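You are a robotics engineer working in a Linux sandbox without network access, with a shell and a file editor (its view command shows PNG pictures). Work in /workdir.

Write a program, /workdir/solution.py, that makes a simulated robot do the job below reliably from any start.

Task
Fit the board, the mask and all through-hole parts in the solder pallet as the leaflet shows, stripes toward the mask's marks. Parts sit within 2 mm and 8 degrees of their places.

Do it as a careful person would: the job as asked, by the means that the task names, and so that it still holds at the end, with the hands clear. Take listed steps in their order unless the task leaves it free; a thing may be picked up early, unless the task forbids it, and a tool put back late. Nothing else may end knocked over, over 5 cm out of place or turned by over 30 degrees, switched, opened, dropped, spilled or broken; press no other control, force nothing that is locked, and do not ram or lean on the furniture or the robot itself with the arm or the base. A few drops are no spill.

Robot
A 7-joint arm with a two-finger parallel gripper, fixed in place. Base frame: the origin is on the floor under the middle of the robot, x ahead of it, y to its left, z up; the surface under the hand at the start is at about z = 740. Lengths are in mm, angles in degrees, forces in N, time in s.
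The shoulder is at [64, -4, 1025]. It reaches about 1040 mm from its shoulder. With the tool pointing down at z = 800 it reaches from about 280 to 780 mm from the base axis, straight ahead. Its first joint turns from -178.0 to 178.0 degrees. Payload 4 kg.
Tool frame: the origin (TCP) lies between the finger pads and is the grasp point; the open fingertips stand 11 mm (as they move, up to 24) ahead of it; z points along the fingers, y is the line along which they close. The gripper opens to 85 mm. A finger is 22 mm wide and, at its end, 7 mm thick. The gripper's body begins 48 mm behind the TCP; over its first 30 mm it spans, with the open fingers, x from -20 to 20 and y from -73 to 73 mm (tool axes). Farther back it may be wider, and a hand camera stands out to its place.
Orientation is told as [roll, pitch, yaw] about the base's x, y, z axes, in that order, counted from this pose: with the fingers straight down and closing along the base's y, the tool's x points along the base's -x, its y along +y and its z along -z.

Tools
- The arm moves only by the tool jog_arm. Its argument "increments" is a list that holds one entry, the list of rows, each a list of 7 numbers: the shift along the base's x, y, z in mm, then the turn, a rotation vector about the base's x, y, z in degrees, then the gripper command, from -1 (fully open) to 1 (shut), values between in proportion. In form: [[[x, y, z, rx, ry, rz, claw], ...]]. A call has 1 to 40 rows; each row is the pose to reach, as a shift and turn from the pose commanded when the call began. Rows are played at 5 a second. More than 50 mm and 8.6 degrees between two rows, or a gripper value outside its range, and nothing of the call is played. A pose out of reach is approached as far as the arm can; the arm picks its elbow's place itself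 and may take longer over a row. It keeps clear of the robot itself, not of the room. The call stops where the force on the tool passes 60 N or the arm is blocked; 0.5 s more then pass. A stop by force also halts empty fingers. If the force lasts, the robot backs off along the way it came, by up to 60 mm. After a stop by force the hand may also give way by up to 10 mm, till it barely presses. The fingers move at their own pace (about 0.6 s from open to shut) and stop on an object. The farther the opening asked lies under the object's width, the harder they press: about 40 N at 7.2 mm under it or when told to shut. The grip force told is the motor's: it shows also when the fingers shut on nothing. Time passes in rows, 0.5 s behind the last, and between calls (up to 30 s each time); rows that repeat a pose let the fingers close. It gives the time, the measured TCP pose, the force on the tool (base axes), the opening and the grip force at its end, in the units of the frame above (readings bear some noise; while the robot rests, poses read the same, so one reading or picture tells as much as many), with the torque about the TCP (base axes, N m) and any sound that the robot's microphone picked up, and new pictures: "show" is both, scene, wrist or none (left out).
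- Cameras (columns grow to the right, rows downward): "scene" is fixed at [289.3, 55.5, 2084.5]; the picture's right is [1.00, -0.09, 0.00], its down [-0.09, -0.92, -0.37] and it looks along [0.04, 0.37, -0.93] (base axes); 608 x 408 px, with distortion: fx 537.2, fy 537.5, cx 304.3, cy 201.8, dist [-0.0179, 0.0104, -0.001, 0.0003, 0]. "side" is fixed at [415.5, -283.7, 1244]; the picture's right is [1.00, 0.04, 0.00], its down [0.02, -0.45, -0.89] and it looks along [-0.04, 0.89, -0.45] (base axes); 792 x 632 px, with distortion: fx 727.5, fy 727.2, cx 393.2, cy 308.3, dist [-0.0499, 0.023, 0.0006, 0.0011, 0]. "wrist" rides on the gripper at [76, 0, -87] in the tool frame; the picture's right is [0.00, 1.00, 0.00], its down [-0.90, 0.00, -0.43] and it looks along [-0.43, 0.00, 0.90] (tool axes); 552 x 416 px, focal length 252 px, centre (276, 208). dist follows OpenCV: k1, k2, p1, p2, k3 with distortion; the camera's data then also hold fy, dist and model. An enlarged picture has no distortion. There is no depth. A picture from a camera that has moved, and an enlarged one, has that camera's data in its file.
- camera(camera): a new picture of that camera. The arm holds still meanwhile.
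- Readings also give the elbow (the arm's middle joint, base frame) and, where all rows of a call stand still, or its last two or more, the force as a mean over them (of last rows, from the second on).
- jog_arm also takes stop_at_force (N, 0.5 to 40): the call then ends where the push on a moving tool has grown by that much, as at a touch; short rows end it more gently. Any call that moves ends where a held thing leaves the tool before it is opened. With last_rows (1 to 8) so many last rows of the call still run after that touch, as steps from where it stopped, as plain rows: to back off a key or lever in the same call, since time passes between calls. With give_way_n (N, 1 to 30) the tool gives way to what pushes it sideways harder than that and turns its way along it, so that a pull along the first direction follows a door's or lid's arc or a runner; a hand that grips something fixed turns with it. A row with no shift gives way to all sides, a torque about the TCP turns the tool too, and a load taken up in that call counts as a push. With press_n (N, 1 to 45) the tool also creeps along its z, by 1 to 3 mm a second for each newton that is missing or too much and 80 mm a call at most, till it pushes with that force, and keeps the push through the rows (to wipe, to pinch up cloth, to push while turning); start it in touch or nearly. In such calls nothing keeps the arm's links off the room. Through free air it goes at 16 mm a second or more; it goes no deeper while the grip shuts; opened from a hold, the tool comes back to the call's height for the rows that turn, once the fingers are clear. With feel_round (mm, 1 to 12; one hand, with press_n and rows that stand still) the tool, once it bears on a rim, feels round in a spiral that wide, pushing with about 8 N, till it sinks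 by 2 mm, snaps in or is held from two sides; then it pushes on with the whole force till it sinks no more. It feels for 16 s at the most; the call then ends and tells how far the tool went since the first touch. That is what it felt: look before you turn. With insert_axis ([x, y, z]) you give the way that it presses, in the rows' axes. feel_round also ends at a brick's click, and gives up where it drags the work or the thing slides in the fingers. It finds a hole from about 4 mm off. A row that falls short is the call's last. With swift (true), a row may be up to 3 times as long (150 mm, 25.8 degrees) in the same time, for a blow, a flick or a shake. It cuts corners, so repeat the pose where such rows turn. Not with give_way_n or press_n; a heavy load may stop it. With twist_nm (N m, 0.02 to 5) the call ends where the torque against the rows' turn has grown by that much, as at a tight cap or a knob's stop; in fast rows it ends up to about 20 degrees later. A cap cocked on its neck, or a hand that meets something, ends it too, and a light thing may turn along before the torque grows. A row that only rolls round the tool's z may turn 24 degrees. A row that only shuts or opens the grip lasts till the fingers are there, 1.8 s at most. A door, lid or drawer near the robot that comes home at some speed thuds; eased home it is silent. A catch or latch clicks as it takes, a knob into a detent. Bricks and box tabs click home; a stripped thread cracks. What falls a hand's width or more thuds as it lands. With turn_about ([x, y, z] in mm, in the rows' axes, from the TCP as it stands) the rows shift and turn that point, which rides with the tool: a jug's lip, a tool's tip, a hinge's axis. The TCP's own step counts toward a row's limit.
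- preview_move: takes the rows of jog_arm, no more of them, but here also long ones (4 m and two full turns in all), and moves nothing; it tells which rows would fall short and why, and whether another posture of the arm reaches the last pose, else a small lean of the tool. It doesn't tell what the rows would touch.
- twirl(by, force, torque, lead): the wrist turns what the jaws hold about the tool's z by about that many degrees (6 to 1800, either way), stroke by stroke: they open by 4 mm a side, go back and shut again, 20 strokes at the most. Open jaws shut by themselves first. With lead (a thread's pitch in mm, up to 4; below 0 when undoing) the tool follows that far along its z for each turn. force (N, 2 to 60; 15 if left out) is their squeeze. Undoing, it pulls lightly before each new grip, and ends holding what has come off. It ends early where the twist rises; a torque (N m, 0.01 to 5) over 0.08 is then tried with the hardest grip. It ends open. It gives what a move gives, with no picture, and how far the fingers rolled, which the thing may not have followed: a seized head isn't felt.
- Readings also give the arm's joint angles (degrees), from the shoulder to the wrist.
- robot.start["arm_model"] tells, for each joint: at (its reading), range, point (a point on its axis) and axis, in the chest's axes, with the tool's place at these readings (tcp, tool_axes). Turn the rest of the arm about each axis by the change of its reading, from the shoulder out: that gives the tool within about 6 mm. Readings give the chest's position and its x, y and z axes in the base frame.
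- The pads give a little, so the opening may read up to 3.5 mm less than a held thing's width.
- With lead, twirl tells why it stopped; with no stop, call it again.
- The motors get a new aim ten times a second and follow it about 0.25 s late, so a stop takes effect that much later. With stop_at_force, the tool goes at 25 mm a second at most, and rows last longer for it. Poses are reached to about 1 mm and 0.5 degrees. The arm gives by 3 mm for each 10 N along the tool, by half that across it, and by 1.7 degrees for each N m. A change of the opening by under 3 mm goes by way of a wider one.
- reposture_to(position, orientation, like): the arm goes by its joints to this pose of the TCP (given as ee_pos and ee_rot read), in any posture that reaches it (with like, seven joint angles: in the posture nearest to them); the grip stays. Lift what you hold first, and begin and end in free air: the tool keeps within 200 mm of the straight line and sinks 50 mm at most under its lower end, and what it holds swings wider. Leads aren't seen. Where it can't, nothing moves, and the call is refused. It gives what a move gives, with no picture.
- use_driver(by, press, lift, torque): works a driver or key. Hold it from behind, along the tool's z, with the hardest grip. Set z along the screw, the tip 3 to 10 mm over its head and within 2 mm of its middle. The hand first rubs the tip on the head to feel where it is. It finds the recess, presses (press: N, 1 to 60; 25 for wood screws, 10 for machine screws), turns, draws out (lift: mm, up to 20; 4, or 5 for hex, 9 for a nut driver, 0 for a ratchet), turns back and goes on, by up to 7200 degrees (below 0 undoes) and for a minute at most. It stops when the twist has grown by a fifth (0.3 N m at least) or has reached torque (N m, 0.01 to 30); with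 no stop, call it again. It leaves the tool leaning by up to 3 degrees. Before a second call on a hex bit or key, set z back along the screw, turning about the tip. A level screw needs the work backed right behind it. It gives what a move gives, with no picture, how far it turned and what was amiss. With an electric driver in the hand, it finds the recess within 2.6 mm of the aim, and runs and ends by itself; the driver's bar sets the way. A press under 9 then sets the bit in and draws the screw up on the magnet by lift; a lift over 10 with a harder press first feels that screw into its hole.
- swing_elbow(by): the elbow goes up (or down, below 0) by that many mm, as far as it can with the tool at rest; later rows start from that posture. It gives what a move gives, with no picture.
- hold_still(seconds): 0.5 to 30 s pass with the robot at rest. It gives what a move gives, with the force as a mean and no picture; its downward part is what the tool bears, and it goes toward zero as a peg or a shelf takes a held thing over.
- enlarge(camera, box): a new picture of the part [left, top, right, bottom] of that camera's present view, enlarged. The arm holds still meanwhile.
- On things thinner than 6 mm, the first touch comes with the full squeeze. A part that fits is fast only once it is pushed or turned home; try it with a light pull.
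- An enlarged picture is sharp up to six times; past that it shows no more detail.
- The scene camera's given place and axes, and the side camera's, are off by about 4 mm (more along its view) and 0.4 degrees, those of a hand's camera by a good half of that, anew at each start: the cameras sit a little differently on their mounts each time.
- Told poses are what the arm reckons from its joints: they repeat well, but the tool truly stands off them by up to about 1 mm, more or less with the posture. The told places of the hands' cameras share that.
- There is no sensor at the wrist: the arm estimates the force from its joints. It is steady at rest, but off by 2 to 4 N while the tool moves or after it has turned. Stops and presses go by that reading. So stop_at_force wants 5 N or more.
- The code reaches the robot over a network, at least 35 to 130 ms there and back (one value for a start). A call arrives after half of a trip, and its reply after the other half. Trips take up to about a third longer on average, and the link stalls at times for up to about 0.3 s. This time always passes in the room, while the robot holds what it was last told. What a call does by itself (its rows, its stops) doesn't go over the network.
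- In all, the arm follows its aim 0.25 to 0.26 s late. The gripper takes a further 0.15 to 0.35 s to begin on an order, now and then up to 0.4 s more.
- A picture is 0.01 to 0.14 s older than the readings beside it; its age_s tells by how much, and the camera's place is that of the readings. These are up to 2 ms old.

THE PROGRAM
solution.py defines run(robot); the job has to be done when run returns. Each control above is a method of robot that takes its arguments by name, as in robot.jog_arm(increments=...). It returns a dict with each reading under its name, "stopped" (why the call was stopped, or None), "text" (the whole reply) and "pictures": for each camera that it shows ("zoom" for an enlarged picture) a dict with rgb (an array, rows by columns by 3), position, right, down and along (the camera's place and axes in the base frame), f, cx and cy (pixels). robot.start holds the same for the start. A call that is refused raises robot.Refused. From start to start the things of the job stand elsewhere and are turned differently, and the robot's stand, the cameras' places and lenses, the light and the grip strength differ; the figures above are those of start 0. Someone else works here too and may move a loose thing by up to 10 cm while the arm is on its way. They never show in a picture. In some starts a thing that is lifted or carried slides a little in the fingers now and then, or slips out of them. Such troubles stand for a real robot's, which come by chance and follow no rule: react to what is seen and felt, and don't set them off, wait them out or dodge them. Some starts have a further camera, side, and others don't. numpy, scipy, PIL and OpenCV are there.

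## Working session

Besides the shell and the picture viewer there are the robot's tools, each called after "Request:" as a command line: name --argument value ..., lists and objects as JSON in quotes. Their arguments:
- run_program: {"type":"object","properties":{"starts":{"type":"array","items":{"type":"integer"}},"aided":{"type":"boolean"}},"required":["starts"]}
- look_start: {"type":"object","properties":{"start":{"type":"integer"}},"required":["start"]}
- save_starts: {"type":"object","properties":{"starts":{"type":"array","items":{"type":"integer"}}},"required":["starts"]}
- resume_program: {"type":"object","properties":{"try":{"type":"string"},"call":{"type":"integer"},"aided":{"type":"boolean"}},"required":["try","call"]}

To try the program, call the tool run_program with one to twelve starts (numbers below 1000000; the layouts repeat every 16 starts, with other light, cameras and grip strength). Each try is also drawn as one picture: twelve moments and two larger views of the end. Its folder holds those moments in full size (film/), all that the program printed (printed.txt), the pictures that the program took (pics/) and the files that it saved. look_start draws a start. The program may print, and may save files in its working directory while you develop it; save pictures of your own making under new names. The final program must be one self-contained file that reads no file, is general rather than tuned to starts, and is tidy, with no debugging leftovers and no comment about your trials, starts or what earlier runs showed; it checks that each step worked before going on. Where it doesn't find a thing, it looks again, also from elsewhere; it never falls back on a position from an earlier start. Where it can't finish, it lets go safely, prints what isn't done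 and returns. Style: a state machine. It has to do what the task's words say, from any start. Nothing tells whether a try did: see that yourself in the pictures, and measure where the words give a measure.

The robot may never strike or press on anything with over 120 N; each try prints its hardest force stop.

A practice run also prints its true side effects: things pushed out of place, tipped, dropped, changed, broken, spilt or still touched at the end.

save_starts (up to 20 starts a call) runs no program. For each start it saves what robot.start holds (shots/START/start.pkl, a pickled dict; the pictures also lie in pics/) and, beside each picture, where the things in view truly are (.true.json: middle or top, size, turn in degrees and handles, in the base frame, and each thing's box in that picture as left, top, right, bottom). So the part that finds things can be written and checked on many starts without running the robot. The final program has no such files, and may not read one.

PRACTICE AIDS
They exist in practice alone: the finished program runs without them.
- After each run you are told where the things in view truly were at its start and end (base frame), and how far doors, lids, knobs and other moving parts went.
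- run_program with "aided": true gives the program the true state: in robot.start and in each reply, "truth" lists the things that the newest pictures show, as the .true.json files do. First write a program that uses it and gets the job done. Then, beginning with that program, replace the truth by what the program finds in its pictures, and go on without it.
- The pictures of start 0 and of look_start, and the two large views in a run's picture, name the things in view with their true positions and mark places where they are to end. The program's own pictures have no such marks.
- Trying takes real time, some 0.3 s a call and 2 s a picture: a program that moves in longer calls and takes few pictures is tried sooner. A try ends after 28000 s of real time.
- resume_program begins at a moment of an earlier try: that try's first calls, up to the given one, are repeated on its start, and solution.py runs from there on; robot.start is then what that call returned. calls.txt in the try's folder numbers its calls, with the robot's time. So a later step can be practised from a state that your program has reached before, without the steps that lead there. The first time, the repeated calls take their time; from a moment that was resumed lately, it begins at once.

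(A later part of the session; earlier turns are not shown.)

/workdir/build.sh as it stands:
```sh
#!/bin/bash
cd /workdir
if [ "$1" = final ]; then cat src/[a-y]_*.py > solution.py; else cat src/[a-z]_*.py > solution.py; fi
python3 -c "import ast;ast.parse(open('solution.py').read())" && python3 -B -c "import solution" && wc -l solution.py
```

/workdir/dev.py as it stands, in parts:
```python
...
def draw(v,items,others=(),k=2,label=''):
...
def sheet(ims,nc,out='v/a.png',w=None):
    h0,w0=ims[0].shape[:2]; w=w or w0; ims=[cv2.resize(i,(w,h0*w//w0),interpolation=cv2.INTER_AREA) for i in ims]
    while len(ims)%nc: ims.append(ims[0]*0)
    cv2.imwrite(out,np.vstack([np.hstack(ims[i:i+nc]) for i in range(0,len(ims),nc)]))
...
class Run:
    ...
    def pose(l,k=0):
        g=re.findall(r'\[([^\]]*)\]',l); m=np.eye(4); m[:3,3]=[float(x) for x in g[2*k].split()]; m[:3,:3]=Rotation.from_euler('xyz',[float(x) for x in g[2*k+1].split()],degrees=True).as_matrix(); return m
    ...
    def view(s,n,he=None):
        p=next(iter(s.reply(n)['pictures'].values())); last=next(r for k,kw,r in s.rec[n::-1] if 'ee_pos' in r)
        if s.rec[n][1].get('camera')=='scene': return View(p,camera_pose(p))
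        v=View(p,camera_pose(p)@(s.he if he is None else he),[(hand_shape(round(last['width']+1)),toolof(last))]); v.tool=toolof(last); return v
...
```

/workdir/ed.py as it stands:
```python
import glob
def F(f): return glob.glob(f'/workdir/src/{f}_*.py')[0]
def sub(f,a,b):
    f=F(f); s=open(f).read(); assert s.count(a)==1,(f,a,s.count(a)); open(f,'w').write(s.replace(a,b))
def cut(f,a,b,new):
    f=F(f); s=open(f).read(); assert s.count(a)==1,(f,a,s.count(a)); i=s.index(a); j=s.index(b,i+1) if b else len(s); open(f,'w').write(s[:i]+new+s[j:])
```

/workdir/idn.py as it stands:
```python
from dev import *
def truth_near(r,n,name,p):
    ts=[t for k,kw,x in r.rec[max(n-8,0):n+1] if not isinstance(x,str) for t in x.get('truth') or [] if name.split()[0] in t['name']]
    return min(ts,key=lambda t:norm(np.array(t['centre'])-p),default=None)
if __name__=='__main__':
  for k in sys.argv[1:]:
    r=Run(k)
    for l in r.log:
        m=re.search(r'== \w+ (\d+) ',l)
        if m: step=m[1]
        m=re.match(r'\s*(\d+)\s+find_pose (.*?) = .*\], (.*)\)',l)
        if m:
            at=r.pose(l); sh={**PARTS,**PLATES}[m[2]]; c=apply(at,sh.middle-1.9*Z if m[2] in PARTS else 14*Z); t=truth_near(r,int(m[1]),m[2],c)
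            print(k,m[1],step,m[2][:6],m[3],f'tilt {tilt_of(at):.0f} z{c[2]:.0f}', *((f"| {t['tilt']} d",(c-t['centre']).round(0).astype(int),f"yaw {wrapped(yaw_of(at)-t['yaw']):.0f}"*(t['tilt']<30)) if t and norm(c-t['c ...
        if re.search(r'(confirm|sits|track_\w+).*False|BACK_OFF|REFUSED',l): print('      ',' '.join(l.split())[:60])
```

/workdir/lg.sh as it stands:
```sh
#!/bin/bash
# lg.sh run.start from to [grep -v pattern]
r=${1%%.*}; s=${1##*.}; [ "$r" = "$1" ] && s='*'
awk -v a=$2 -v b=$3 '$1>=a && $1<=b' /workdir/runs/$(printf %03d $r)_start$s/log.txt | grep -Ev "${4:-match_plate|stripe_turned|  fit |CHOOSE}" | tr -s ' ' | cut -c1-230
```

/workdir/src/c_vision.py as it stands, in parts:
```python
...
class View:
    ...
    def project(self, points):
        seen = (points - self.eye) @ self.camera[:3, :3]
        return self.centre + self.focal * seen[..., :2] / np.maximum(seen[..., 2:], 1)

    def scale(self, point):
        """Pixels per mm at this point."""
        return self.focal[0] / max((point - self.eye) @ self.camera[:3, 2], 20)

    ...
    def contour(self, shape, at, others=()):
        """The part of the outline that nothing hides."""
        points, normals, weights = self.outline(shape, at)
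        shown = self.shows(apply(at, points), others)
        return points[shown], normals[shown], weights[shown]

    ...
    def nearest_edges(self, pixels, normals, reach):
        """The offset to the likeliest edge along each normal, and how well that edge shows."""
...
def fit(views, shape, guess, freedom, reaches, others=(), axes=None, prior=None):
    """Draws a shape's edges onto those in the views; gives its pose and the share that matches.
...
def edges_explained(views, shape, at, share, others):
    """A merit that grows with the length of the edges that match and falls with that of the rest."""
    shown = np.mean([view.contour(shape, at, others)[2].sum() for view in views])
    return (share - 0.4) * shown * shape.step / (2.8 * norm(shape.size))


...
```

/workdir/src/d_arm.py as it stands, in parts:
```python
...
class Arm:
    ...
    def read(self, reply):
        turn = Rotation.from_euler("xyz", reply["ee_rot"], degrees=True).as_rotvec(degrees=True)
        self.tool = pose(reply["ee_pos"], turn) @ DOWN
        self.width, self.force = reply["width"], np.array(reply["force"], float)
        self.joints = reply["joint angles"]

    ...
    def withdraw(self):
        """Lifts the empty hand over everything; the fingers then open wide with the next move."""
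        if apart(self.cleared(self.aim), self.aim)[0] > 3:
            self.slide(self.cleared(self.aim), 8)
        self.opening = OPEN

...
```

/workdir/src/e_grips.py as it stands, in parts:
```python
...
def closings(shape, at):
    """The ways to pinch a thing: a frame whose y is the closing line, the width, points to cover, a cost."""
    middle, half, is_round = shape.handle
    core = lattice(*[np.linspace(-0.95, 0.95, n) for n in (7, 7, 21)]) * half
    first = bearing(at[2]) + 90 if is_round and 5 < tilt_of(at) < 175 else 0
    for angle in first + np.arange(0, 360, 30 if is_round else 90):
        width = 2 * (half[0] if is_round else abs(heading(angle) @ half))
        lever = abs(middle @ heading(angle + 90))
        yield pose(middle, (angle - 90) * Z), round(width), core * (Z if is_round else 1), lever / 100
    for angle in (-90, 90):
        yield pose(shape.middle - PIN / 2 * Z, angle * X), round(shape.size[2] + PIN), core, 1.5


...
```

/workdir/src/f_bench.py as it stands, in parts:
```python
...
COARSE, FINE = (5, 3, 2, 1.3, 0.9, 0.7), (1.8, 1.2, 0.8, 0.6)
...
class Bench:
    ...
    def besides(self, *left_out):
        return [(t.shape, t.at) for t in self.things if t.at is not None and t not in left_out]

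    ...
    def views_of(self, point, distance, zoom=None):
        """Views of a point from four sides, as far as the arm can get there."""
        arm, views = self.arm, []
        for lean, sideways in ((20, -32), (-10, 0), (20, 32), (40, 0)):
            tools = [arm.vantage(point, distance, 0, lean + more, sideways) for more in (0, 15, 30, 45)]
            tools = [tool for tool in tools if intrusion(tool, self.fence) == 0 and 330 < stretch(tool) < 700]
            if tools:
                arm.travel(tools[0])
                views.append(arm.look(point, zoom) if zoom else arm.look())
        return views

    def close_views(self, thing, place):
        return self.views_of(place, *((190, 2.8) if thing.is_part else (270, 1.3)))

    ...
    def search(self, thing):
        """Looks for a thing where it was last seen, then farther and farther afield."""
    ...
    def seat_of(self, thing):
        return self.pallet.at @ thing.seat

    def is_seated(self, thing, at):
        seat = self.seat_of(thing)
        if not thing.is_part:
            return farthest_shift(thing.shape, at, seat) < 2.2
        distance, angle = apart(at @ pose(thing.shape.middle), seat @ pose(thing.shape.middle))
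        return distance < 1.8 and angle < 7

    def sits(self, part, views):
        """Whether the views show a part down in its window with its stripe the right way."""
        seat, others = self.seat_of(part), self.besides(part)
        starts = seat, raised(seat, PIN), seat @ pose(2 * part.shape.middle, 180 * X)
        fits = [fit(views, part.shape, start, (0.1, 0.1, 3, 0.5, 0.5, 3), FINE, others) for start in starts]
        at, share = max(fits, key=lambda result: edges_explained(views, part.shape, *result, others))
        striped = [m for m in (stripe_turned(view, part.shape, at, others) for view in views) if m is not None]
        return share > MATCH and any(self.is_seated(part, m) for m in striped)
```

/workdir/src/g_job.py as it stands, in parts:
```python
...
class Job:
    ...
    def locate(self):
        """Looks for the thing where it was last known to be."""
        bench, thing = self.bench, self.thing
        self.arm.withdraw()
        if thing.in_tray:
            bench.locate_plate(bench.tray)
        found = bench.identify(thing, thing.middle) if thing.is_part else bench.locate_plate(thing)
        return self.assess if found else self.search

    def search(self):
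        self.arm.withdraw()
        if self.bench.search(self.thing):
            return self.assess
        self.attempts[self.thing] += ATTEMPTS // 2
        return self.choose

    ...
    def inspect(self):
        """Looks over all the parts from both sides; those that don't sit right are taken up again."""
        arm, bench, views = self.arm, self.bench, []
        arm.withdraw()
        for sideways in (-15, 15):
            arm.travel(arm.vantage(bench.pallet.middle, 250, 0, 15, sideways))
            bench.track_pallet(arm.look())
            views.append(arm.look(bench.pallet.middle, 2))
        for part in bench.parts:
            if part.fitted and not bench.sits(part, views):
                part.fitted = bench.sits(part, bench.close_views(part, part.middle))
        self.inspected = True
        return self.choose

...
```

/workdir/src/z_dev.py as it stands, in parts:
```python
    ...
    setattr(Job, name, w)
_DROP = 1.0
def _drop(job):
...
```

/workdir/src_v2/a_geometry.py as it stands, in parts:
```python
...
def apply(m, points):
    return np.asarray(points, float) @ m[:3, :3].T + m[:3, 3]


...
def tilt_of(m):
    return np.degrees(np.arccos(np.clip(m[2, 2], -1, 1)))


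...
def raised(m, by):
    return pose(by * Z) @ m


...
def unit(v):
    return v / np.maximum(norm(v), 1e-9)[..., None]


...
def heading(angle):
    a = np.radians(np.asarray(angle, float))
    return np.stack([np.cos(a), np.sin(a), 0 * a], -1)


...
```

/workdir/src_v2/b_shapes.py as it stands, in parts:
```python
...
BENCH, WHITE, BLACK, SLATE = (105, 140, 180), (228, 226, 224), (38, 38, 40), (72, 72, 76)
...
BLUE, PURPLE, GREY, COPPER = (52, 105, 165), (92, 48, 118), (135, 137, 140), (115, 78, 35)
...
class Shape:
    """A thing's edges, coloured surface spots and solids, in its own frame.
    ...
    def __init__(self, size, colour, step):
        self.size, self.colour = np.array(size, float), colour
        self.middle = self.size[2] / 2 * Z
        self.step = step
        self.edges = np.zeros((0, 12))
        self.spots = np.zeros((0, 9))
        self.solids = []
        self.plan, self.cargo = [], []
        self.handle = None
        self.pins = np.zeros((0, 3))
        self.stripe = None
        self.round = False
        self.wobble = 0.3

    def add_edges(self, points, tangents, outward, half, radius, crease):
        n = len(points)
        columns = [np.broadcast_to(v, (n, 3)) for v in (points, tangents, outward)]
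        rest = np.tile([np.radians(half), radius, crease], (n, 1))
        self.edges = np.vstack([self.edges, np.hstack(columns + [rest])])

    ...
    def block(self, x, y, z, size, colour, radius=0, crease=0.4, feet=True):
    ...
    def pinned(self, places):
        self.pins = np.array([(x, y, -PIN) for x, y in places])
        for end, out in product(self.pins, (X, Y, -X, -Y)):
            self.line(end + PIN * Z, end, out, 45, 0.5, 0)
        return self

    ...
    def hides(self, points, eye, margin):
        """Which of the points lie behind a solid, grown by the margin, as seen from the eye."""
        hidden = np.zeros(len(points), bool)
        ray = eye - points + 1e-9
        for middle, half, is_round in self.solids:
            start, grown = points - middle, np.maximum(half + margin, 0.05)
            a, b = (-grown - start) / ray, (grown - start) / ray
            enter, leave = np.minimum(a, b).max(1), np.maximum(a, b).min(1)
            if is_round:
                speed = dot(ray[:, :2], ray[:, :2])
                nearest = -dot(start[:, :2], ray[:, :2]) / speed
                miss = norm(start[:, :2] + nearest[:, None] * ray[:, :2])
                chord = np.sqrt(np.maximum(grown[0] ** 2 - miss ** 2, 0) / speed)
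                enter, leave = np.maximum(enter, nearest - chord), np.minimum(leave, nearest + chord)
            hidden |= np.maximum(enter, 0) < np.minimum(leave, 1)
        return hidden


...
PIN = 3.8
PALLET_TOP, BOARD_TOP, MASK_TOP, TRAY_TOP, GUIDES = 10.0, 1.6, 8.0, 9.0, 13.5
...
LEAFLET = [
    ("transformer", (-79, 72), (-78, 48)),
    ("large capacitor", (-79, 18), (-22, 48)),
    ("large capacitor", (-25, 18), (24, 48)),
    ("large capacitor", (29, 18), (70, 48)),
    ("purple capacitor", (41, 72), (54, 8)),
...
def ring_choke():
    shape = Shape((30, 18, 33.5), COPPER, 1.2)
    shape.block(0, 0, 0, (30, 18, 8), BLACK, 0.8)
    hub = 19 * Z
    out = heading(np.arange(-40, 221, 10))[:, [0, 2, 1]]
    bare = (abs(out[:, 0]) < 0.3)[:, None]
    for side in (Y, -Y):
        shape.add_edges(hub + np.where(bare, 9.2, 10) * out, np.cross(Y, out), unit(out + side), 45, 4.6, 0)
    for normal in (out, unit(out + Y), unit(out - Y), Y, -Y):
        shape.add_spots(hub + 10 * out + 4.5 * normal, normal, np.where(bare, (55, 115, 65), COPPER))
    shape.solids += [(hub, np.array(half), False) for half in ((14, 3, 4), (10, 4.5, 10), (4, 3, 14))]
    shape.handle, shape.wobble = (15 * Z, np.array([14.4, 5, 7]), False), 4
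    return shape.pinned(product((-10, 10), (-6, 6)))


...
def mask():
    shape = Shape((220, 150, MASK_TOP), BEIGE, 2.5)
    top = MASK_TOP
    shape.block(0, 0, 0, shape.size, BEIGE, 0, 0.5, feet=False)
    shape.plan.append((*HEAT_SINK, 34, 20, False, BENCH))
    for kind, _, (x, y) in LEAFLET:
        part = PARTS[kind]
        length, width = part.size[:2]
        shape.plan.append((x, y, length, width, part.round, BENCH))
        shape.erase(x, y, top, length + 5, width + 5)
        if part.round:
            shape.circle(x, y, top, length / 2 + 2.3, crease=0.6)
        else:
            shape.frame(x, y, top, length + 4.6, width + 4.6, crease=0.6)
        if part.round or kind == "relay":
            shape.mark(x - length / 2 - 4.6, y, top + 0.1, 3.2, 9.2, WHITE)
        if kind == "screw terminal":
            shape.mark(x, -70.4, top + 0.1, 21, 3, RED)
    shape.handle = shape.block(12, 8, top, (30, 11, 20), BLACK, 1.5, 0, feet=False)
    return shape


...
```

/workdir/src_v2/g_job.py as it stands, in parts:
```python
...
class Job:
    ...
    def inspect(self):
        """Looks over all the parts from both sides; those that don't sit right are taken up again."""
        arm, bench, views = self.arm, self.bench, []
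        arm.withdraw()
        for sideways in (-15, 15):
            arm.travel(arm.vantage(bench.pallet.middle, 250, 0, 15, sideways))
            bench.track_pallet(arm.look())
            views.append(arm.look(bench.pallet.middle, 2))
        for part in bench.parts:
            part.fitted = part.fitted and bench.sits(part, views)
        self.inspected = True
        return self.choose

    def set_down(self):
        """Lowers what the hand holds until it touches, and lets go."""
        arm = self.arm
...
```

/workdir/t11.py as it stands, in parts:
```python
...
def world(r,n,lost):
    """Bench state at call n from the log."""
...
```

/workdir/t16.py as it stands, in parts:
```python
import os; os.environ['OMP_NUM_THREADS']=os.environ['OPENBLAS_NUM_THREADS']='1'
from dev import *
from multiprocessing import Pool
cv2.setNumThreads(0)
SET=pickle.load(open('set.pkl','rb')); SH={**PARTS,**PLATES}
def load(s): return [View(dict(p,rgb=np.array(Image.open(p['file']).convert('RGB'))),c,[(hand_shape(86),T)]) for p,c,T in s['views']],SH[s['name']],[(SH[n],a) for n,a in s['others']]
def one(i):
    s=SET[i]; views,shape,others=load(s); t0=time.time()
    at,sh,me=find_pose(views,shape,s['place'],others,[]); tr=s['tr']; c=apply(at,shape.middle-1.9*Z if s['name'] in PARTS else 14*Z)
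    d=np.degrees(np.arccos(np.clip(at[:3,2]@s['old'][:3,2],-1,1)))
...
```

Request:
run_program --starts '[0,5,8,12,14]' --aided true

```text
start 0: the program ran to its end; ended at 3097 s after 1179 calls; force stops 0; side effects: none; picture: runs/016_start0/film.png
truly, at the start (base frame, mm): black solder pallet middle [341.0, 608.0, 751.0], turned -47.0 degrees; green power board middle [36.0, 730.0, 754.0], turned -49.0 degrees; beige placing mask middle [178.0, 859.0, 754.0], turned -47.0 degrees; blue transformer middle [533.0, 482.0, 762.0], turned -35.0 degrees; large black capacitor middle [502.0, 438.0, 765.0], turned -35.0 degrees; large black capacitor middle [546.0, 407.0, 765.0], turned -35.0 degrees; large black capacitor middle [590.0, 376.0, 765.0], turned -35.0 degrees; purple capacitor middle [631.0, 414.0, 761.0], turned -35.0 degrees; purple capacitor middle [666.0, 390.0, 761.0], turned -35.0 degrees; upright ring choke middle [588.0, 443.0, 764.0], turned -35.0 degrees; yellow film capacitor middle [633.0, 347.0, 758.0], turned -35.0 degrees; yellow film capacitor middle [609.0, 312.0, 758.0], turned -35.0 degrees; black power relay middle [478.0, 404.0, 758.0], turned -35.0 degrees; black power relay middle [522.0, 373.0, 758.0], turned -35.0 degrees; black power relay middle [566.0, 342.0, 758.0], turned -35.0 degrees; grey screw terminal middle [455.0, 371.0, 757.0], turned -35.0 degrees
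truly, at the end (base frame, mm): black solder pallet middle [342.0, 607.0, 751.0], turned -47.0 degrees; green power board middle [342.0, 608.0, 764.0], turned -47.0 degrees; beige placing mask middle [342.0, 607.0, 766.0], turned -47.0 degrees; blue transformer middle [323.0, 697.0, 765.0], turned -47.0 degrees; large black capacitor middle [362.0, 656.0, 768.0], turned -47.0 degrees; large black capacitor middle [393.0, 623.0, 768.0], turned -47.0 degrees; large black capacitor middle [425.0, 590.0, 768.0], turned -47.0 degrees; purple capacitor middle [385.0, 574.0, 764.0], turned -47.0 degrees; purple capacitor middle [408.0, 549.0, 764.0], turned -40.0 degrees; upright ring choke middle [293.0, 671.0, 767.0], turned -47.0 degrees; yellow film capacitor middle [266.0, 651.0, 761.0], turned 133.0 degrees; yellow film capacitor middle [295.0, 621.0, 761.0], turned -47.0 degrees; black power relay middle [323.0, 590.0, 761.0], turned -47.0 degrees; black power relay middle [382.0, 529.0, 761.0], turned -47.0 degrees; black power relay middle [353.0, 559.0, 761.0], turned -47.0 degrees; grey screw terminal middle [270.0, 597.0, 760.0], turned -47.0 degrees
All is fitted.
0 loc DROP loc MOVE ok
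1 loc DROP loc MOVE ok
2 DROP loc MOVE relea loc MOVE ok
3 DROP locat searc asses MOVE ok
4 DROP loc MOVE ok
5 DROP locat searc asses MOVE relea loc MOVE relea loc MOVE coax carry align inser ok
6 DROP locat searc asses MOVE relea loc MOVE ok
7 appro loc DROP locat searc asses MOVE coax ok
8 DROP loc appro grasp carry align carry align inser coax carry align inser coax carry align
9 DROP locat searc asses MOVE relea loc MOVE coax relea loc MOVE ok
10 DROP locat searc asses MOVE relea loc appro grasp carry align carry align inser ok
11 DROP loc MOVE ok
12 DROP loc MOVE ok
13 DROP locat searc asses MOVE ok
14 DROP locat searc asses MOVE coax relea loc MOVE coax ok
15 DROP locat searc asses MOVE relea loc MOVE ok
16 DROP loc MOVE relea loc MOVE ok
calls 1179 t 3096.7 real 4171 cpu 1127

start 5: the program ran to its end; ended at 4830 s after 1654 calls; force stops 0; side effects: none; picture: runs/016_start5/film.png
truly, at the start (base frame, mm): black solder pallet middle [306.0, 584.0, 751.0], turned -45.0 degrees; green power board middle [42.0, 719.0, 754.0], turned -52.0 degrees; beige placing mask middle [160.0, 871.0, 754.0], turned -45.0 degrees; blue transformer middle [545.0, 499.0, 762.0], turned -24.0 degrees; large black capacitor middle [523.0, 449.0, 765.0], turned -24.0 degrees; large black capacitor middle [572.0, 427.0, 765.0], turned -24.0 degrees; large black capacitor middle [622.0, 405.0, 765.0], turned -24.0 degrees; purple capacitor middle [655.0, 449.0, 761.0], turned -24.0 degrees; purple capacitor middle [693.0, 432.0, 761.0], turned -24.0 degrees; upright ring choke middle [607.0, 471.0, 764.0], turned -24.0 degrees; yellow film capacitor middle [669.0, 384.0, 758.0], turned -24.0 degrees; yellow film capacitor middle [652.0, 345.0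, 758.0], turned -24.0 degrees; black power relay middle [506.0, 411.0, 758.0], turned -24.0 degrees; black power relay middle [555.0, 389.0, 758.0], turned -24.0 degrees; black power relay middle [604.0, 367.0, 758.0], turned -24.0 degrees; grey screw terminal middle [489.0, 375.0, 757.0], turned -24.0 degrees
truly, at the end (base frame, mm): black solder pallet middle [306.0, 583.0, 751.0], turned -45.0 degrees; green power board middle [307.0, 584.0, 764.0], turned -45.0 degrees; beige placing mask middle [306.0, 583.0, 766.0], turned -45.0 degrees; blue transformer middle [285.0, 673.0, 765.0], turned -45.0 degrees; large black capacitor middle [325.0, 633.0, 768.0], turned -46.0 degrees; large black capacitor middle [358.0, 601.0, 768.0], turned -45.0 degrees; large black capacitor middle [390.0, 568.0, 768.0], turned -45.0 degrees; purple capacitor middle [350.0, 551.0, 764.0], turned -45.0 degrees; purple capacitor middle [375.0, 527.0, 764.0], turned -44.0 degrees; upright ring choke middle [256.0, 646.0, 767.0], turned -45.0 degrees; yellow film capacitor middle [367.0, 557.0, 766.0], turned -70.0 degrees; yellow film capacitor middle [259.0, 596.0, 761.0], turned -45.0 degrees; black power relay middle [289.0, 566.0, 761.0], turned -45.0 degrees; black power relay middle [348.0, 507.0, 761.0], turned -45.0 degrees; black power relay middle [319.0, 536.0, 761.0], turned -45.0 degrees; grey screw terminal middle [235.0, 571.0, 760.0], turned -45.0 degrees
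Not fitted: ring choke, film capacitor
0 loc DROP loc MOVE ok
1 loc DROP loc appro loc MOVE ok
2 DROP locat searc asses MOVE ok
3 DROP loc MOVE coax relea loc MOVE coax ok
4 DROP locat searc asses MOVE relea loc MOVE ok loc
5 DROP locat searc asses MOVE relea loc MOVE ok
6 DROP loc MOVE relea loc MOVE relea loc MOVE coax ok
7 DROP locat searc asses MOVE relea loc MOVE ok
8 DROP loc MOVE relea loc MOVE relea loc MOVE ok locat searc locat searc
9 DROP locat searc asses appro loc appro loc appro loc appro loc appro
10 DROP locat searc asses MOVE coax relea loc MOVE ok
11 DROP locat searc asses MOVE relea loc MOVE ok
12 DROP loc MOVE ok
13 DROP locat searc asses MOVE ok
14 DROP locat searc asses MOVE relea loc MOVE relea loc MOVE ok
15 DROP locat searc asses MOVE relea loc MOVE ok
16 DROP locat searc asses MOVE relea loc appro grasp carry align carry align inser ok
calls 1654 t 4830.4 real 6611 cpu 2229

start 8: the program ran to its end; ended at 3300 s after 1192 calls; force stops 0; side effects: none; picture: runs/016_start8/film.png
truly, at the start (base frame, mm): black solder pallet middle [330.0, 612.0, 751.0], turned -39.0 degrees; green power board middle [38.0, 727.0, 754.0], turned -45.0 degrees; beige placing mask middle [154.0, 868.0, 754.0], turned -42.0 degrees; blue transformer middle [567.0, 517.0, 762.0], turned -49.0 degrees; large black capacitor middle [526.0, 482.0, 765.0], turned -49.0 degrees; large black capacitor middle [561.0, 441.0, 765.0], turned -49.0 degrees; large black capacitor middle [596.0, 400.0, 765.0], turned -49.0 degrees; purple capacitor middle [645.0, 426.0, 761.0], turned -49.0 degrees; purple capacitor middle [672.0, 394.0, 761.0], turned -49.0 degrees; upright ring choke middle [611.0, 465.0, 764.0], turned -49.0 degrees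; yellow film capacitor middle [630.0, 360.0, 758.0], turned -49.0 degrees; yellow film capacitor middle [598.0, 333.0, 758.0], turned -49.0 degrees; black power relay middle [494.0, 454.0, 758.0], turned -49.0 degrees; black power relay middle [529.0, 413.0, 758.0], turned -49.0 degrees; black power relay middle [564.0, 372.0, 758.0], turned -49.0 degrees; grey screw terminal middle [464.0, 428.0, 757.0], turned -49.0 degrees
truly, at the end (base frame, mm): black solder pallet middle [330.0, 612.0, 751.0], turned -39.0 degrees; green power board middle [330.0, 612.0, 764.0], turned -39.0 degrees; beige placing mask middle [330.0, 612.0, 766.0], turned -39.0 degrees; blue transformer middle [300.0, 698.0, 765.0], turned -39.0 degrees; large black capacitor middle [343.0, 663.0, 768.0], turned -40.0 degrees; large black capacitor middle [379.0, 634.0, 768.0], turned -40.0 degrees; large black capacitor middle [414.0, 604.0, 768.0], turned -39.0 degrees; purple capacitor middle [377.0, 584.0, 764.0], turned -39.0 degrees; purple capacitor middle [403.0, 562.0, 764.0], turned -39.0 degrees; upright ring choke middle [273.0, 668.0, 767.0], turned -39.0 degrees; yellow film capacitor middle [249.0, 646.0, 761.0], turned -40.0 degrees; yellow film capacitor middle [523.0, 374.0, 755.0], turned -159.0 degrees; black power relay middle [314.0, 592.0, 761.0], turned -39.0 degrees; black power relay middle [379.0, 539.0, 761.0], turned -39.0 degrees; black power relay middle [346.0, 565.0, 761.0], turned -40.0 degrees; grey screw terminal middle [260.0, 593.0, 760.0], turned -39.0 degrees
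Not fitted: film capacitor
0 loc DROP loc MOVE ok
1 loc DROP loc appro loc MOVE ok
2 DROP locat searc asses MOVE ok
3 DROP loc MOVE ok
4 DROP loc MOVE relea loc MOVE relea loc MOVE ok
5 DROP locat searc asses MOVE coax relea loc MOVE ok
6 DROP locat searc asses MOVE relea loc MOVE relea loc MOVE relea loc MOVE ok
7 DROP loc MOVE relea loc MOVE ok
8 DROP loc MOVE relea loc MOVE coax ok
9 DROP locat searc asses MOVE relea loc MOVE ok
10 DROP locat searc asses appro loc appro loc appro loc appro loc appro
11 DROP loc MOVE ok
12 DROP locat searc asses MOVE ok
13 DROP loc MOVE ok
14 DROP locat searc asses MOVE relea loc MOVE relea loc MOVE ok
15 DROP locat searc asses MOVE relea loc MOVE ok
16 DROP locat searc asses appro grasp carry align carry align inser ok
calls 1192 t 3299.8 real 4669 cpu 1391

start 12: the program ran to its end; ended at 3801 s after 1383 calls; force stops 0; side effects: none; picture: runs/016_start12/film.png
truly, at the start (base frame, mm): black solder pallet middle [312.0, 618.0, 751.0], turned -52.0 degrees; green power board middle [29.0, 734.0, 754.0], turned -45.0 degrees; beige placing mask middle [163.0, 854.0, 754.0], turned -44.0 degrees; blue transformer middle [486.0, 472.0, 762.0], turned -50.0 degrees; large black capacitor middle [445.0, 437.0, 765.0], turned -50.0 degrees; large black capacitor middle [480.0, 396.0, 765.0], turned -50.0 degrees; large black capacitor middle [515.0, 355.0, 765.0], turned -50.0 degrees; purple capacitor middle [564.0, 381.0, 761.0], turned -50.0 degrees; purple capacitor middle [591.0, 349.0, 761.0], turned -50.0 degrees; upright ring choke middle [530.0, 420.0, 764.0], turned -50.0 degrees; yellow film capacitor middle [548.0, 315.0, 758.0], turned -50.0 degrees; yellow film capacitor middle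 [516.0, 288.0, 758.0], turned -50.0 degrees; black power relay middle [413.0, 410.0, 758.0], turned -50.0 degrees; black power relay middle [448.0, 369.0, 758.0], turned -50.0 degrees; black power relay middle [483.0, 328.0, 758.0], turned -50.0 degrees; grey screw terminal middle [382.0, 384.0, 757.0], turned -50.0 degrees
truly, at the end (base frame, mm): black solder pallet middle [312.0, 618.0, 751.0], turned -52.0 degrees; green power board middle [312.0, 618.0, 764.0], turned -52.0 degrees; beige placing mask middle [312.0, 618.0, 766.0], turned -52.0 degrees; blue transformer middle [302.0, 709.0, 765.0], turned -52.0 degrees; large black capacitor middle [336.0, 665.0, 768.0], turned -52.0 degrees; large black capacitor middle [365.0, 629.0, 768.0], turned -51.0 degrees; large black capacitor middle [393.0, 592.0, 768.0], turned -52.0 degrees; purple capacitor middle [352.0, 581.0, 764.0], turned -52.0 degrees; purple capacitor middle [372.0, 554.0, 764.0], turned -52.0 degrees; upright ring choke middle [269.0, 686.0, 767.0], turned -52.0 degrees; yellow film capacitor middle [241.0, 669.0, 761.0], turned 128.0 degrees; yellow film capacitor middle [267.0, 636.0, 761.0], turned -52.0 degrees; black power relay middle [292.0, 603.0, 761.0], turned -52.0 degrees; black power relay middle [344.0, 537.0, 761.0], turned -52.0 degrees; black power relay middle [318.0, 570.0, 761.0], turned -52.0 degrees; grey screw terminal middle [240.0, 615.0, 760.0], turned -52.0 degrees
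Not fitted: ring choke
0 loc DROP loc MOVE ok
1 loc DROP loc MOVE ok
2 DROP loc MOVE ok
3 DROP loc MOVE relea loc MOVE ok
4 DROP loc MOVE relea loc MOVE coax carry align inser coax ok
5 DROP loc
6 DROP locat searc asses MOVE relea loc MOVE ok loc
7 DROP loc MOVE relea loc MOVE ok
8 DROP locat searc asses MOVE relea loc MOVE coax carry align carry align carry align inser 
9 DROP locat searc asses MOVE ok
10 DROP locat searc asses MOVE ok
11 DROP loc MOVE ok
12 DROP loc MOVE ok
13 DROP locat searc asses MOVE ok
14 DROP locat searc asses MOVE relea loc appro grasp carry align carry align carry align inse
15 DROP locat searc asses MOVE ok
16 DROP locat searc asses MOVE relea loc MOVE relea loc MOVE ok
calls 1383 t 3801.0 real 5302 cpu 1591

start 14: the program ran to its end; ended at 4175 s after 1497 calls; force stops 0; side effects: none; picture: runs/016_start14/film.png
truly, at the start (base frame, mm): black solder pallet middle [311.0, 583.0, 751.0], turned -44.0 degrees; green power board middle [20.0, 754.0, 754.0], turned -46.0 degrees; beige placing mask middle [180.0, 849.0, 754.0], turned -40.0 degrees; blue transformer middle [515.0, 463.0, 762.0], turned -45.0 degrees; large black capacitor middle [477.0, 425.0, 765.0], turned -45.0 degrees; large black capacitor middle [515.0, 387.0, 765.0], turned -45.0 degrees; large black capacitor middle [553.0, 349.0, 765.0], turned -45.0 degrees; purple capacitor middle [599.0, 378.0, 761.0], turned -45.0 degrees; purple capacitor middle [629.0, 348.0, 761.0], turned -45.0 degrees; upright ring choke middle [563.0, 415.0, 764.0], turned -45.0 degrees; yellow film capacitor middle [589.0, 312.0, 758.0], turned -45.0 degrees; yellow film capacitor middle [559.0, 282.0, 758.0], turned -45.0 degrees; black power relay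 middle [447.0, 396.0, 758.0], turned -45.0 degrees; black power relay middle [485.0, 358.0, 758.0], turned -45.0 degrees; black power relay middle [523.0, 319.0, 758.0], turned -45.0 degrees; grey screw terminal middle [418.0, 368.0, 757.0], turned -45.0 degrees
truly, at the end (base frame, mm): black solder pallet middle [312.0, 583.0, 751.0], turned -44.0 degrees; green power board middle [312.0, 583.0, 764.0], turned -44.0 degrees; beige placing mask middle [312.0, 583.0, 766.0], turned -44.0 degrees; blue transformer middle [290.0, 672.0, 765.0], turned -45.0 degrees; large black capacitor middle [330.0, 633.0, 768.0], turned -44.0 degrees; large black capacitor middle [362.0, 601.0, 768.0], turned -44.0 degrees; large black capacitor middle [395.0, 569.0, 768.0], turned -44.0 degrees; purple capacitor middle [356.0, 551.0, 764.0], turned -44.0 degrees; purple capacitor middle [381.0, 528.0, 765.0], turned -44.0 degrees; upright ring choke middle [260.0, 645.0, 767.0], turned -44.0 degrees; yellow film capacitor middle [234.0, 624.0, 761.0], turned 136.0 degrees; yellow film capacitor middle [264.0, 595.0, 761.0], turned 135.0 degrees; black power relay middle [294.0, 565.0, 761.0], turned -44.0 degrees; black power relay middle [354.0, 507.0, 761.0], turned -44.0 degrees; black power relay middle [364.0, 518.0, 781.0], turned -46.0 degrees; grey screw terminal middle [240.0, 571.0, 760.0], turned -44.0 degrees
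Not fitted: ring choke, relay, relay
0 loc DROP loc MOVE ok
1 loc DROP loc MOVE ok
2 DROP loc MOVE ok
3 DROP loc MOVE relea loc MOVE ok
4 DROP loc MOVE relea loc MOVE ok
5 DROP locat searc asses MOVE ok
6 DROP loc MOVE ok
7 DROP loc MOVE ok
8 DROP loc MOVE relea loc MOVE relea loc MOVE coax carry align inser coax carry align inser 
9 DROP locat searc asses MOVE coax relea loc MOVE ok
10 DROP loc MOVE relea loc MOVE ok
11 DROP locat searc asses MOVE ok
12 DROP locat searc asses MOVE ok locat searc asses MOVE relea loc MOVE relea loc MOVE coax c
13 DROP loc appro loc appro loc appro loc appro loc appro
14 DROP locat searc asses MOVE coax relea loc MOVE coax relea loc MOVE ok
15 DROP locat searc asses MOVE relea loc MOVE coax relea loc MOVE ok
16 DROP locat searc asses MOVE ok
calls 1497 t 4174.7 real 5944 cpu 1965
```

```bash
cd /workdir; cat > st.py <<'E'
from dev import *
# sits results for one kind
for k in sys.argv[2:]:
    r=Run(k); out=[]
    for i,l in enumerate(r.log):
        if re.search(f'sits {sys.argv[1]}',l):
            F=[x for x in r.log[i-9:i] if f'fit {sys.argv[1]}' in x][-3:]
            out.append(l.split()[0]+l.split()[-1][0]+' '+' '.join(f"{r.pose(x)[2,3]-751.6:.1f}/{re.search(r', ([0-9.]+)[)]',x)[1]}" for x in F[:2]))
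        if re.search(f'find_pose {sys.argv[1]}',l) and tilt_of(r.pose(l))<15 and r.pose(l)[2,3]>750: out.append(f"({l.split()[0]} z{r.pose(l)[2,3]-751.6:.1f} t{tilt_of(r.pose(l)):.0f} {re.search(r'], (.*)[)]',l)[1]})")
    print(k,' | '.join(out[:8]))
E
python3 st.py ring 16.0 16.5 16.8 16.12 16.14 12.9 12.10 11.4
```

```text
16.0 598T 0.9/0.63 1.3/0.74 | 1169F 1.6/0.58 3.9/0.65 | 1177T 0.7/0.58 4.2/0.38
16.5 704T 0.8/0.78 1.0/0.75 | 1372F -1.1/0.67 3.8/0.66 | 1380F -0.4/0.66 2.6/0.60 | (1398 z-1.0 t0 0.67, 0.13) | (1416 z1.2 t8 0.68, 0.17) | (1442 z2.8 t6 0.66, 0.17) | (1460 z3.2 t5 0.62, 0.14) | (1476 z3.3 t6 0.73, 0.22)
16.8 632T 2.1/0.76 2.3/0.75 | 1182F -1.4/0.66 2.7/0.60 | 1190T 0.8/0.75 1.9/0.73
16.12 527F -0.2/0.73 7.0/0.74 | (540 z2.9 t6 0.69, 0.18) | (558 z0.3 t1 0.74, 0.12) | (582 z2.8 t5 0.62, 0.15) | (600 z0.6 t7 0.72, 0.15) | (616 z0.2 t7 0.71, 0.14) | (650 z0.7 t8 0.66, 0.15) | (668 z1.9 t7 0.62, 0.13)
16.14 502F -0.3/0.71 4.9/0.85 | (511 z2.4 t5 0.59, 0.15) | (529 z0.7 t7 0.74, 0.17) | (555 z2.0 t7 0.67, 0.18) | (573 z0.0 t9 0.60, 0.08) | (625 z0.7 t11 0.71, 0.15) | (643 z1.5 t1 0.78, 0.23) | (669 z2.3 t6 0.66, 0.18)
12.9 196T 1.5/0.67 1.9/0.66
12.10 203T 1.0/0.78 1.3/0.82
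11.4 200T 0.9/0.85 2.7/0.58
```

```bash
cd /workdir && cat > t19.py <<'E'
from t11 import *
CASES=[('16.12',527),('16.14',502),('16.8',632),('16.0',1171),('16.0',1173),('16.0',1175),('16.0',1177),('16.0',1169)]
def case(k,n):
    r=Run(k); b,t=world(r,n,8); return r.view(n),b,t
if __name__=='__main__':
  ims=[]
  for k,n in CASES:
    v,b,t=case(k,n); seat=b.seat_of(t); K=4
    im=draw(v,[(t.shape,seat)],b.besides(t),k=K); c=v.project(apply(seat,20*Z))*K; h=int(22*K*v.scale(t.middle))
    ims.append(cv2.resize(cv2.getRectSubPix(im,(2*h,2*h),tuple(c.tolist())),(300,300),interpolation=cv2.INTER_AREA))
  sheet(ims,4)
E
python3 t19.py
```

```text
(no output)
```

View /workdir/v/a.png

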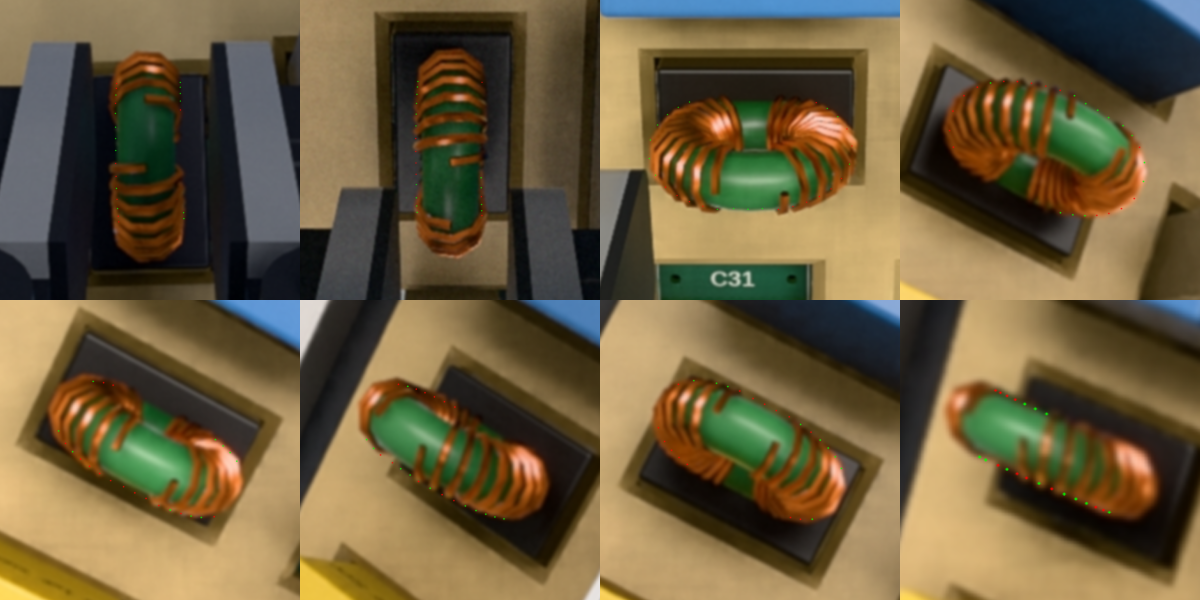

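```bash
cd /workdir && python3 - <<'E'
from ed import *
sub('b','''        self.wobble = 0.3
''','''        self.wobble, self.chamfer = 0.3, 0
''')
sub('b','start, grown = points - middle, np.max','start, grown = points - middle + self.chamfer * Z, np.max')
sub('b','''    top = MASK_TOP
''','''    top, shape.chamfer = MASK_TOP, 2
''')
E
cat > t20.py <<'E'
from t11 import *
from multiprocessing import Pool
def one(k):
    r=Run(k); out=[]; insp=None
    for i,l in enumerate(r.log):
        m=re.search(r'== (\w+) (\d+)?',l)
        if m: state=m[1]; step=m[2]; n0=int(l.split()[0]); idx=1; lastF=False
        m=re.match(r'\s*(\d+)\s+sits (.*) = (\w)',l)
        if not m: continue
        n=int(m[1])
        if state=='VERIFY': st=int(step); calls=[n]
        else:
            E=[c for c in r.files if n0<c<=n and r.rec[c][0]=='enlarge']
            if lastF and k[:2]>='16': calls=E[-4:]; lastF=False
            else:
                idx=next(j for j in range(idx+1,17) if LEAFLET[j-2][0]==m[2]); calls=[E[1],E[3]]; lastF=m[3]=='F'
            st=idx
        if not re.match(sys.argv[1],m[2]): continue
        b,t=world(r,n,st); views=[r.view(c) for c in calls]; seat=b.seat_of(t); others=b.besides(t)
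        fits=[fit(views,t.shape,s,(.1,.1,3,.5,.5,3),FINE,others) for s in (seat,raised(seat,PIN))]
        ok=b.sits(t,views)
        if sys.argv[1]!='.' or not ok or m[3]=='F': out.append(f"{n}:{st}{m[3]}{str(ok)[0]} "+' '.join(f'{(a-seat)[2,3]:.1f}/{s:.2f}' for a,s in fits))
    return k+' '+' | '.join(out)
if __name__=='__main__': print(*Pool(2).map(one,sys.argv[2:],1),sep='\n')
E
python3 t20.py ring 16.0 16.5 16.8 16.12 16.14 12.9 12.10 11.4 15.13
```

```text
16.0 598:8TT 0.3/0.67 0.5/0.68 | 1169:8FT 0.9/0.68 2.7/0.65 | 1177:8TT -0.4/0.59 2.8/0.41
16.5 704:8TT 0.9/0.76 1.1/0.73 | 1372:8FT 1.2/0.74 3.7/0.66 | 1380:8FF -0.0/0.63 2.5/0.61
16.8 632:8TT 1.7/0.76 1.9/0.76 | 1182:8FT 0.7/0.74 2.6/0.61 | 1190:8TT 0.6/0.72 1.6/0.73
16.12 527:8FT -0.4/0.84 3.8/0.72
16.14 502:8FF 1.9/0.83 5.0/0.86
12.9 196:8TF 1.3/0.69 2.0/0.71
12.10 203:8TT 0.7/0.76 2.3/0.64
11.4 200:8TT 0.8/0.76 2.7/0.58
15.13 582:8TT 0.7/0.71 1.5/0.75 | 1911:8FF 1.2/0.63 3.2/0.69
```

```bash
cd /workdir && cat > t21.py <<'E'
from t11 import *
import t16
D=[]
for k,ns in (('16.0',[1171,1173,1175,1177]),('16.5',[1374,1376,1378,1380]),('16.8',[1184,1186,1188,1190])):
    r=Run(k); b,t=world(r,ns[0],8); D.append(([r.view(n) for n in ns],b.seat_of(t),b.besides(t),(.2,.2,.05,.1,.1,.5)))
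for i,s in enumerate(t16.SET):
    if s['name']=='ring choke' and s['sh']>.65 and s['tr'] and i!=261: D.append((t16.load(s)[0],s['old'],(),(3,3,3,5,5,5)))
def mk(h,hub,R,r,rb,L,W,cr,rad):
    s=Shape((30,18,33.5),COPPER,1.2); s.block(0,0,0,(L,W,h),BLACK,rad,cr); H=hub*Z
    for a in range(-40,221,10):
        o=heading(a)[[0,2,1]]
        for side in (Y,-Y): s.add_edges([H+R*o],np.cross(Y,o),unit(o+side),45,rb if abs(o[0])<.3 else r,0)
    s.solids+=[(H,np.array(x),False) for x in ((14,3,4),(10,4.5,10),(4,3,14))]; return s.pinned(product((-10,10),(-6,6)))
def score(p):
    s=mk(*p); out=[]
    for V,at,o,fr in D:
        at,sh=fit(V,s,at,fr,(1,.6),o); e=[];W=[]
        for v in V:
            P,n,w=v.contour(s,at,o); sc=v.scale(at[:3,3]); d,st=v.nearest_edges(v.project(apply(at,P)),n,sc); e+=list((st>0)*np.exp(-(d/sc/.45)**2)); W+=list(w)
        out.append(np.average(e,weights=W))
    return np.array(out)
p=np.array([8,19,10,4.6,3.8,30,18,.4,.8]); best=score(p); print(best)
for st in (.4,.2):
  for j in (0,1,2,3,4,5,6,8):
    for sg in (1,-1):
        while 1:
            q=p.copy(); q[j]+=sg*st; c=score(q)
            if c.mean()<=best.mean() or q[j]<0: break
            p,best=q,c
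  print(p,best,flush=True)
E
timeout 570 python3 t21.py
```

```text
[0.49 0.5  0.55 0.59 0.63 0.6  0.64 0.63 0.67 0.76]
[ 8.8 19.  10.   4.6  3.8 29.6 18.   0.4  0.8] [0.52 0.52 0.56 0.66 0.67 0.65 0.7  0.67 0.71 0.77]
[ 8.8 19.2 10.   4.8  3.8 29.6 17.8  0.4  0.8] [0.55 0.52 0.61 0.64 0.68 0.64 0.68 0.68 0.67 0.79]
```

```bash
cd /workdir && python3 - <<'E'
from ed import *
sub('b','''    shape.block(0, 0, 0, (30, 18, 8), BLACK, 0.8)
    hub = 19 * Z''','''    shape.block(0, 0, 0, (29.7, 17.8, 8.8), BLACK, 0.8)
    hub = 19.2 * Z''')
sub('b','np.where(bare, 9.2, 10) * out, np.cross(Y, out), unit(out + side), 45, 4.6, 0)','np.where(bare, 9.1, 10) * out, np.cross(Y, out), unit(out + side), 45, 4.8, 0)')
sub('b','''    for side in (Y, -Y):
        shape.add_edges(hub + np.where(bare, 9.1, 10) * out, np.cross(Y, out), unit(out + side), 45, 4.8, 0)
''','''    for side, (ways, radius) in product((Y, -Y), ((out[bare[:, 0]], 3.8), (out[~bare[:, 0]], 4.8))):
        shape.add_edges(hub + 10 * ways, np.cross(Y, ways), unit(ways + side), 45, radius, 0)
''')
sub('f','''        at, share = max(fits, key=lambda result: edges_explained(views, part.shape, *result, others))
''','''        merits = [edges_explained(views, part.shape, at, share + 0.06 * self.is_seated(part, at), others)
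                  for at, share in fits]
        at, share = fits[np.argmax(merits)]
''')
s=open('t20.py').read()
s=s.replace("        if sys.argv[1]!='.' or not ok","        t.seat=raised(t.seat,-PIN); fp=b.sits(t,views)\n        if fp or sys.argv[1]!='.' or not ok").replace("{str(ok)[0]} ","{str(ok)[0]}{'!'*int(fp)} ")
open('t20.py','w').write(s)
E
python3 t20.py ring 16.0 16.5 16.8 16.12 16.14 12.9 12.10 11.4 15.13; timeout 500 python3 t20.py . 12.9 12.10 11.4 12.13 11.3 11.5
```

```text
16.0 598:8TT -0.5/0.72 1.6/0.52 | 1169:8FT 0.0/0.71 2.0/0.67 | 1177:8TT -0.7/0.66 2.6/0.41
16.5 704:8TT 0.1/0.87 0.2/0.87 | 1372:8FT 0.2/0.78 6.5/0.65 | 1380:8FT 0.3/0.72 1.3/0.64
16.8 632:8TT 1.2/0.70 1.3/0.72 | 1182:8FT 0.2/0.82 1.5/0.70 | 1190:8TT 0.4/0.77 1.3/0.65
16.12 527:8FT -0.7/0.78 4.9/0.71
16.14 502:8FT 1.0/0.86 2.9/0.85
12.9 196:8TT 0.6/0.73 0.8/0.72
12.10 203:8TT -0.1/0.82 -0.0/0.83
11.4 200:8TT 0.1/0.80 1.6/0.60
15.13 582:8TT -0.4/0.77 2.8/0.63 | 1911:8FF 2.2/0.68 2.4/0.70
12.9 
12.10 
11.4 
12.13 
11.3 
11.5 196:8FT 1.6/0.79 1.8/0.76
```

```bash
cd /workdir && python3 - <<'E'
from ed import *
sub('g','''            if part.fitted and not bench.sits(part, views):
                part.fitted = bench.sits(part, bench.close_views(part, part.middle))
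        self.inspected = True
''','''            part.fitted = part.fitted and bench.sits(part, views)
            if not self.attempts["inspect"]:
                self.attempts[part] //= 2
        self.attempts["inspect"] += 1
        self.inspected = True
''')
sub('f','''    def sits(self, part, views):
''','''    def sits(self, part, views):
        """Whether a part sits right; where these views leave a doubt, it takes closer ones."""
        return self.shown_seated(part, views) or self.shown_seated(part, self.close_views(part, part.middle))

    def shown_seated(self, part, views):
''')
sub('f','''        arm, views = self.arm, []
''','''        arm, views = self.arm, []
        arm.withdraw()
''')
sub('f','distance < 1.8 and angle < 7','distance < 1.8 and angle < 5.5')
sub('g','''        self.arm.withdraw()
        if self.bench.search''','''        if self.bench.search''')
E
python3 - <<'E'
from dev import *
for k in (0,5,8,12,14):
    r=Run(f'16.{k}'); J=[(n,kk,x['joint angles']) for n,(kk,kw,x) in enumerate(r.rec) if not isinstance(x,str) and 'joint angles' in x]
    print(k,Counter(kk for _,kk,_ in J),[(round(a[2][2]),round(b[2][2])) for a,b in zip(J,J[1:]) if b[1]=='swing_elbow'][:4], 'minElbowZ',min(x['elbow'][2] for _,_,x in r.rec if not isinstance(x,str) and 'elbow' in x))
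E
cat runs/016*/log.txt | grep '!!' | cut -c7-60 | sed 's/[0-9.]\+/N/g' | sort | uniq -c | sort -rn | head -5; python3 mv.py 16.0 16.12 16.14 | grep " 8 ring" | cut -c1-330; ./lg.sh 16.14 1 2000 "jog|match_plate|stripe_turned|  fit |CHOOSE" | grep -E "sits relay" | head -3
```

```text
0 Counter({'jog_arm': 719, 'swing_elbow': 27, 'start': 1, 'reposture_to': 1}) [(47, 15), (62, 19), (73, 20), (52, 9)] minElbowZ 985.0
5 Counter({'jog_arm': 964, 'swing_elbow': 52, 'start': 1}) [(-52, -42), (60, 13), (54, 21), (-50, -18)] minElbowZ 1008.0
8 Counter({'jog_arm': 719, 'swing_elbow': 30, 'start': 1, 'reposture_to': 1}) [(48, 16), (53, 16), (-53, -9), (49, 15)] minElbowZ 1077.9
12 Counter({'jog_arm': 803, 'swing_elbow': 54, 'start': 1}) [(-69, -48), (58, 8), (-58, -8), (61, 21)] minElbowZ 943.1
14 Counter({'jog_arm': 887, 'swing_elbow': 45, 'start': 1, 'reposture_to': 1}) [(-92, -28), (66, 9), (57, 28), (-56, -13)] minElbowZ 958.0
    127 !! None {'out of reach, approached as far as the arm c
     81  !! None {'out of reach, approached as far as the arm 
     17 !! None {'the tool went since the first touch': [N, 
     16  !! stopped in row N: the force on the tool changed by
      3 !! stopped in row N: it sank and bears again, or is he
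16.0 8 ring  10 22 0.00  [533 l15 t69 sl[ 1 0 -5 1 0 0] tilt1/0 d[-1  1  6] y0] ->1.00 [538 l15 t-0 sl[ 0 1 -1 -4 0 -1] tilt4/1 d[0 0 8] y0] ->1.00 7.16 C 7.16 7.36 [546 l15 t1 sl[ 0 0 -1 -1 0 0] tilt1/3 d[1 1 8] y0] ->1.00 8.12 C 8.12 [554 l16 t2 sl[ 2 0 1 0 -8 0] tilt8/4 d[0 2 7] y1] ->1.00 9.27 C 9.27 9.37 [562 l22 t1 sl[ 0 0
16.12 8 ring  10 22 3.00  [468 l8 t93 sl[ 0 0 1 -1 0 0] tilt92/91 d[ 0  0 -1] y-19] -0.98
16.12 8 ring  10 22 0.00  [494 l50 t75 sl[ 2 0 -2 0 0 0] tilt0/1 d[0 0 3] y0] 3.56 C 3.56 3.86 [503 l50 t75 sl[ 1 0 -1 0 0 0] tilt0/0 d[0 0 5] y-0] ->1.00 [509 l50 t-65 sl[-5 0 2 0 3 0] tilt3/3 d[ 0 -1  3] y-0] [516 l47 t74 sl[0 0 0 0 0 0] tilt1/6 d[ 1 -1  2] y-0] 3.24 C 3.24 1.34
16.14 8 ring  29 41 3.00  [418 l3 t121 sl[ 0 0 -1 0 0 0] tilt102/101 d[-1  0  0] y0] 1.07
16.14 8 ring  29 41 1.00  [444 l55 t67 sl[ 0 1 0 -1 0 -1] tilt2/1 d[0 1 1] y-0] 1.07
16.14 8 ring  10 22 0.00  [472 l5 t65 sl[ 0 1 -2 1 0 0] tilt1/1 d[0 1 2] y-0] 3.16 C 3.16 3.26 [482 l5 t65 sl[0 0 0 0 0 0] tilt0/0 d[0 1 3] y-0] 3.24 C 3.24 3.34 [491 l4 t65 sl[0 0 0 0 0 0] tilt1/1 d[1 1 3] y-0] 3.48 C 3.48 3.58
941 sits relay = True 
996 sits relay = True 
1345 sits relay = True 
```

```bash
cd /workdir && python3 - <<'E'
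from ed import *
sub('e','''        lever = abs(middle @ heading(angle + 90))
        yield pose(middle, (angle - 90) * Z), round(width), core * (Z if is_round else 1), lever / 100
''','''        lever, unsteady = abs(middle @ heading(angle + 90)), shape.wobble > 1 and width < shape.size[1]
        yield pose(middle, (angle - 90) * Z), round(width), core * (Z if is_round else 1), lever / 100 + 1.3 * unsteady
''')
E
sed -i 's/^_DROP = 1.0/_DROP = 0/' src/z_dev.py; ./build.sh
```

```text
1997 solution.py
```

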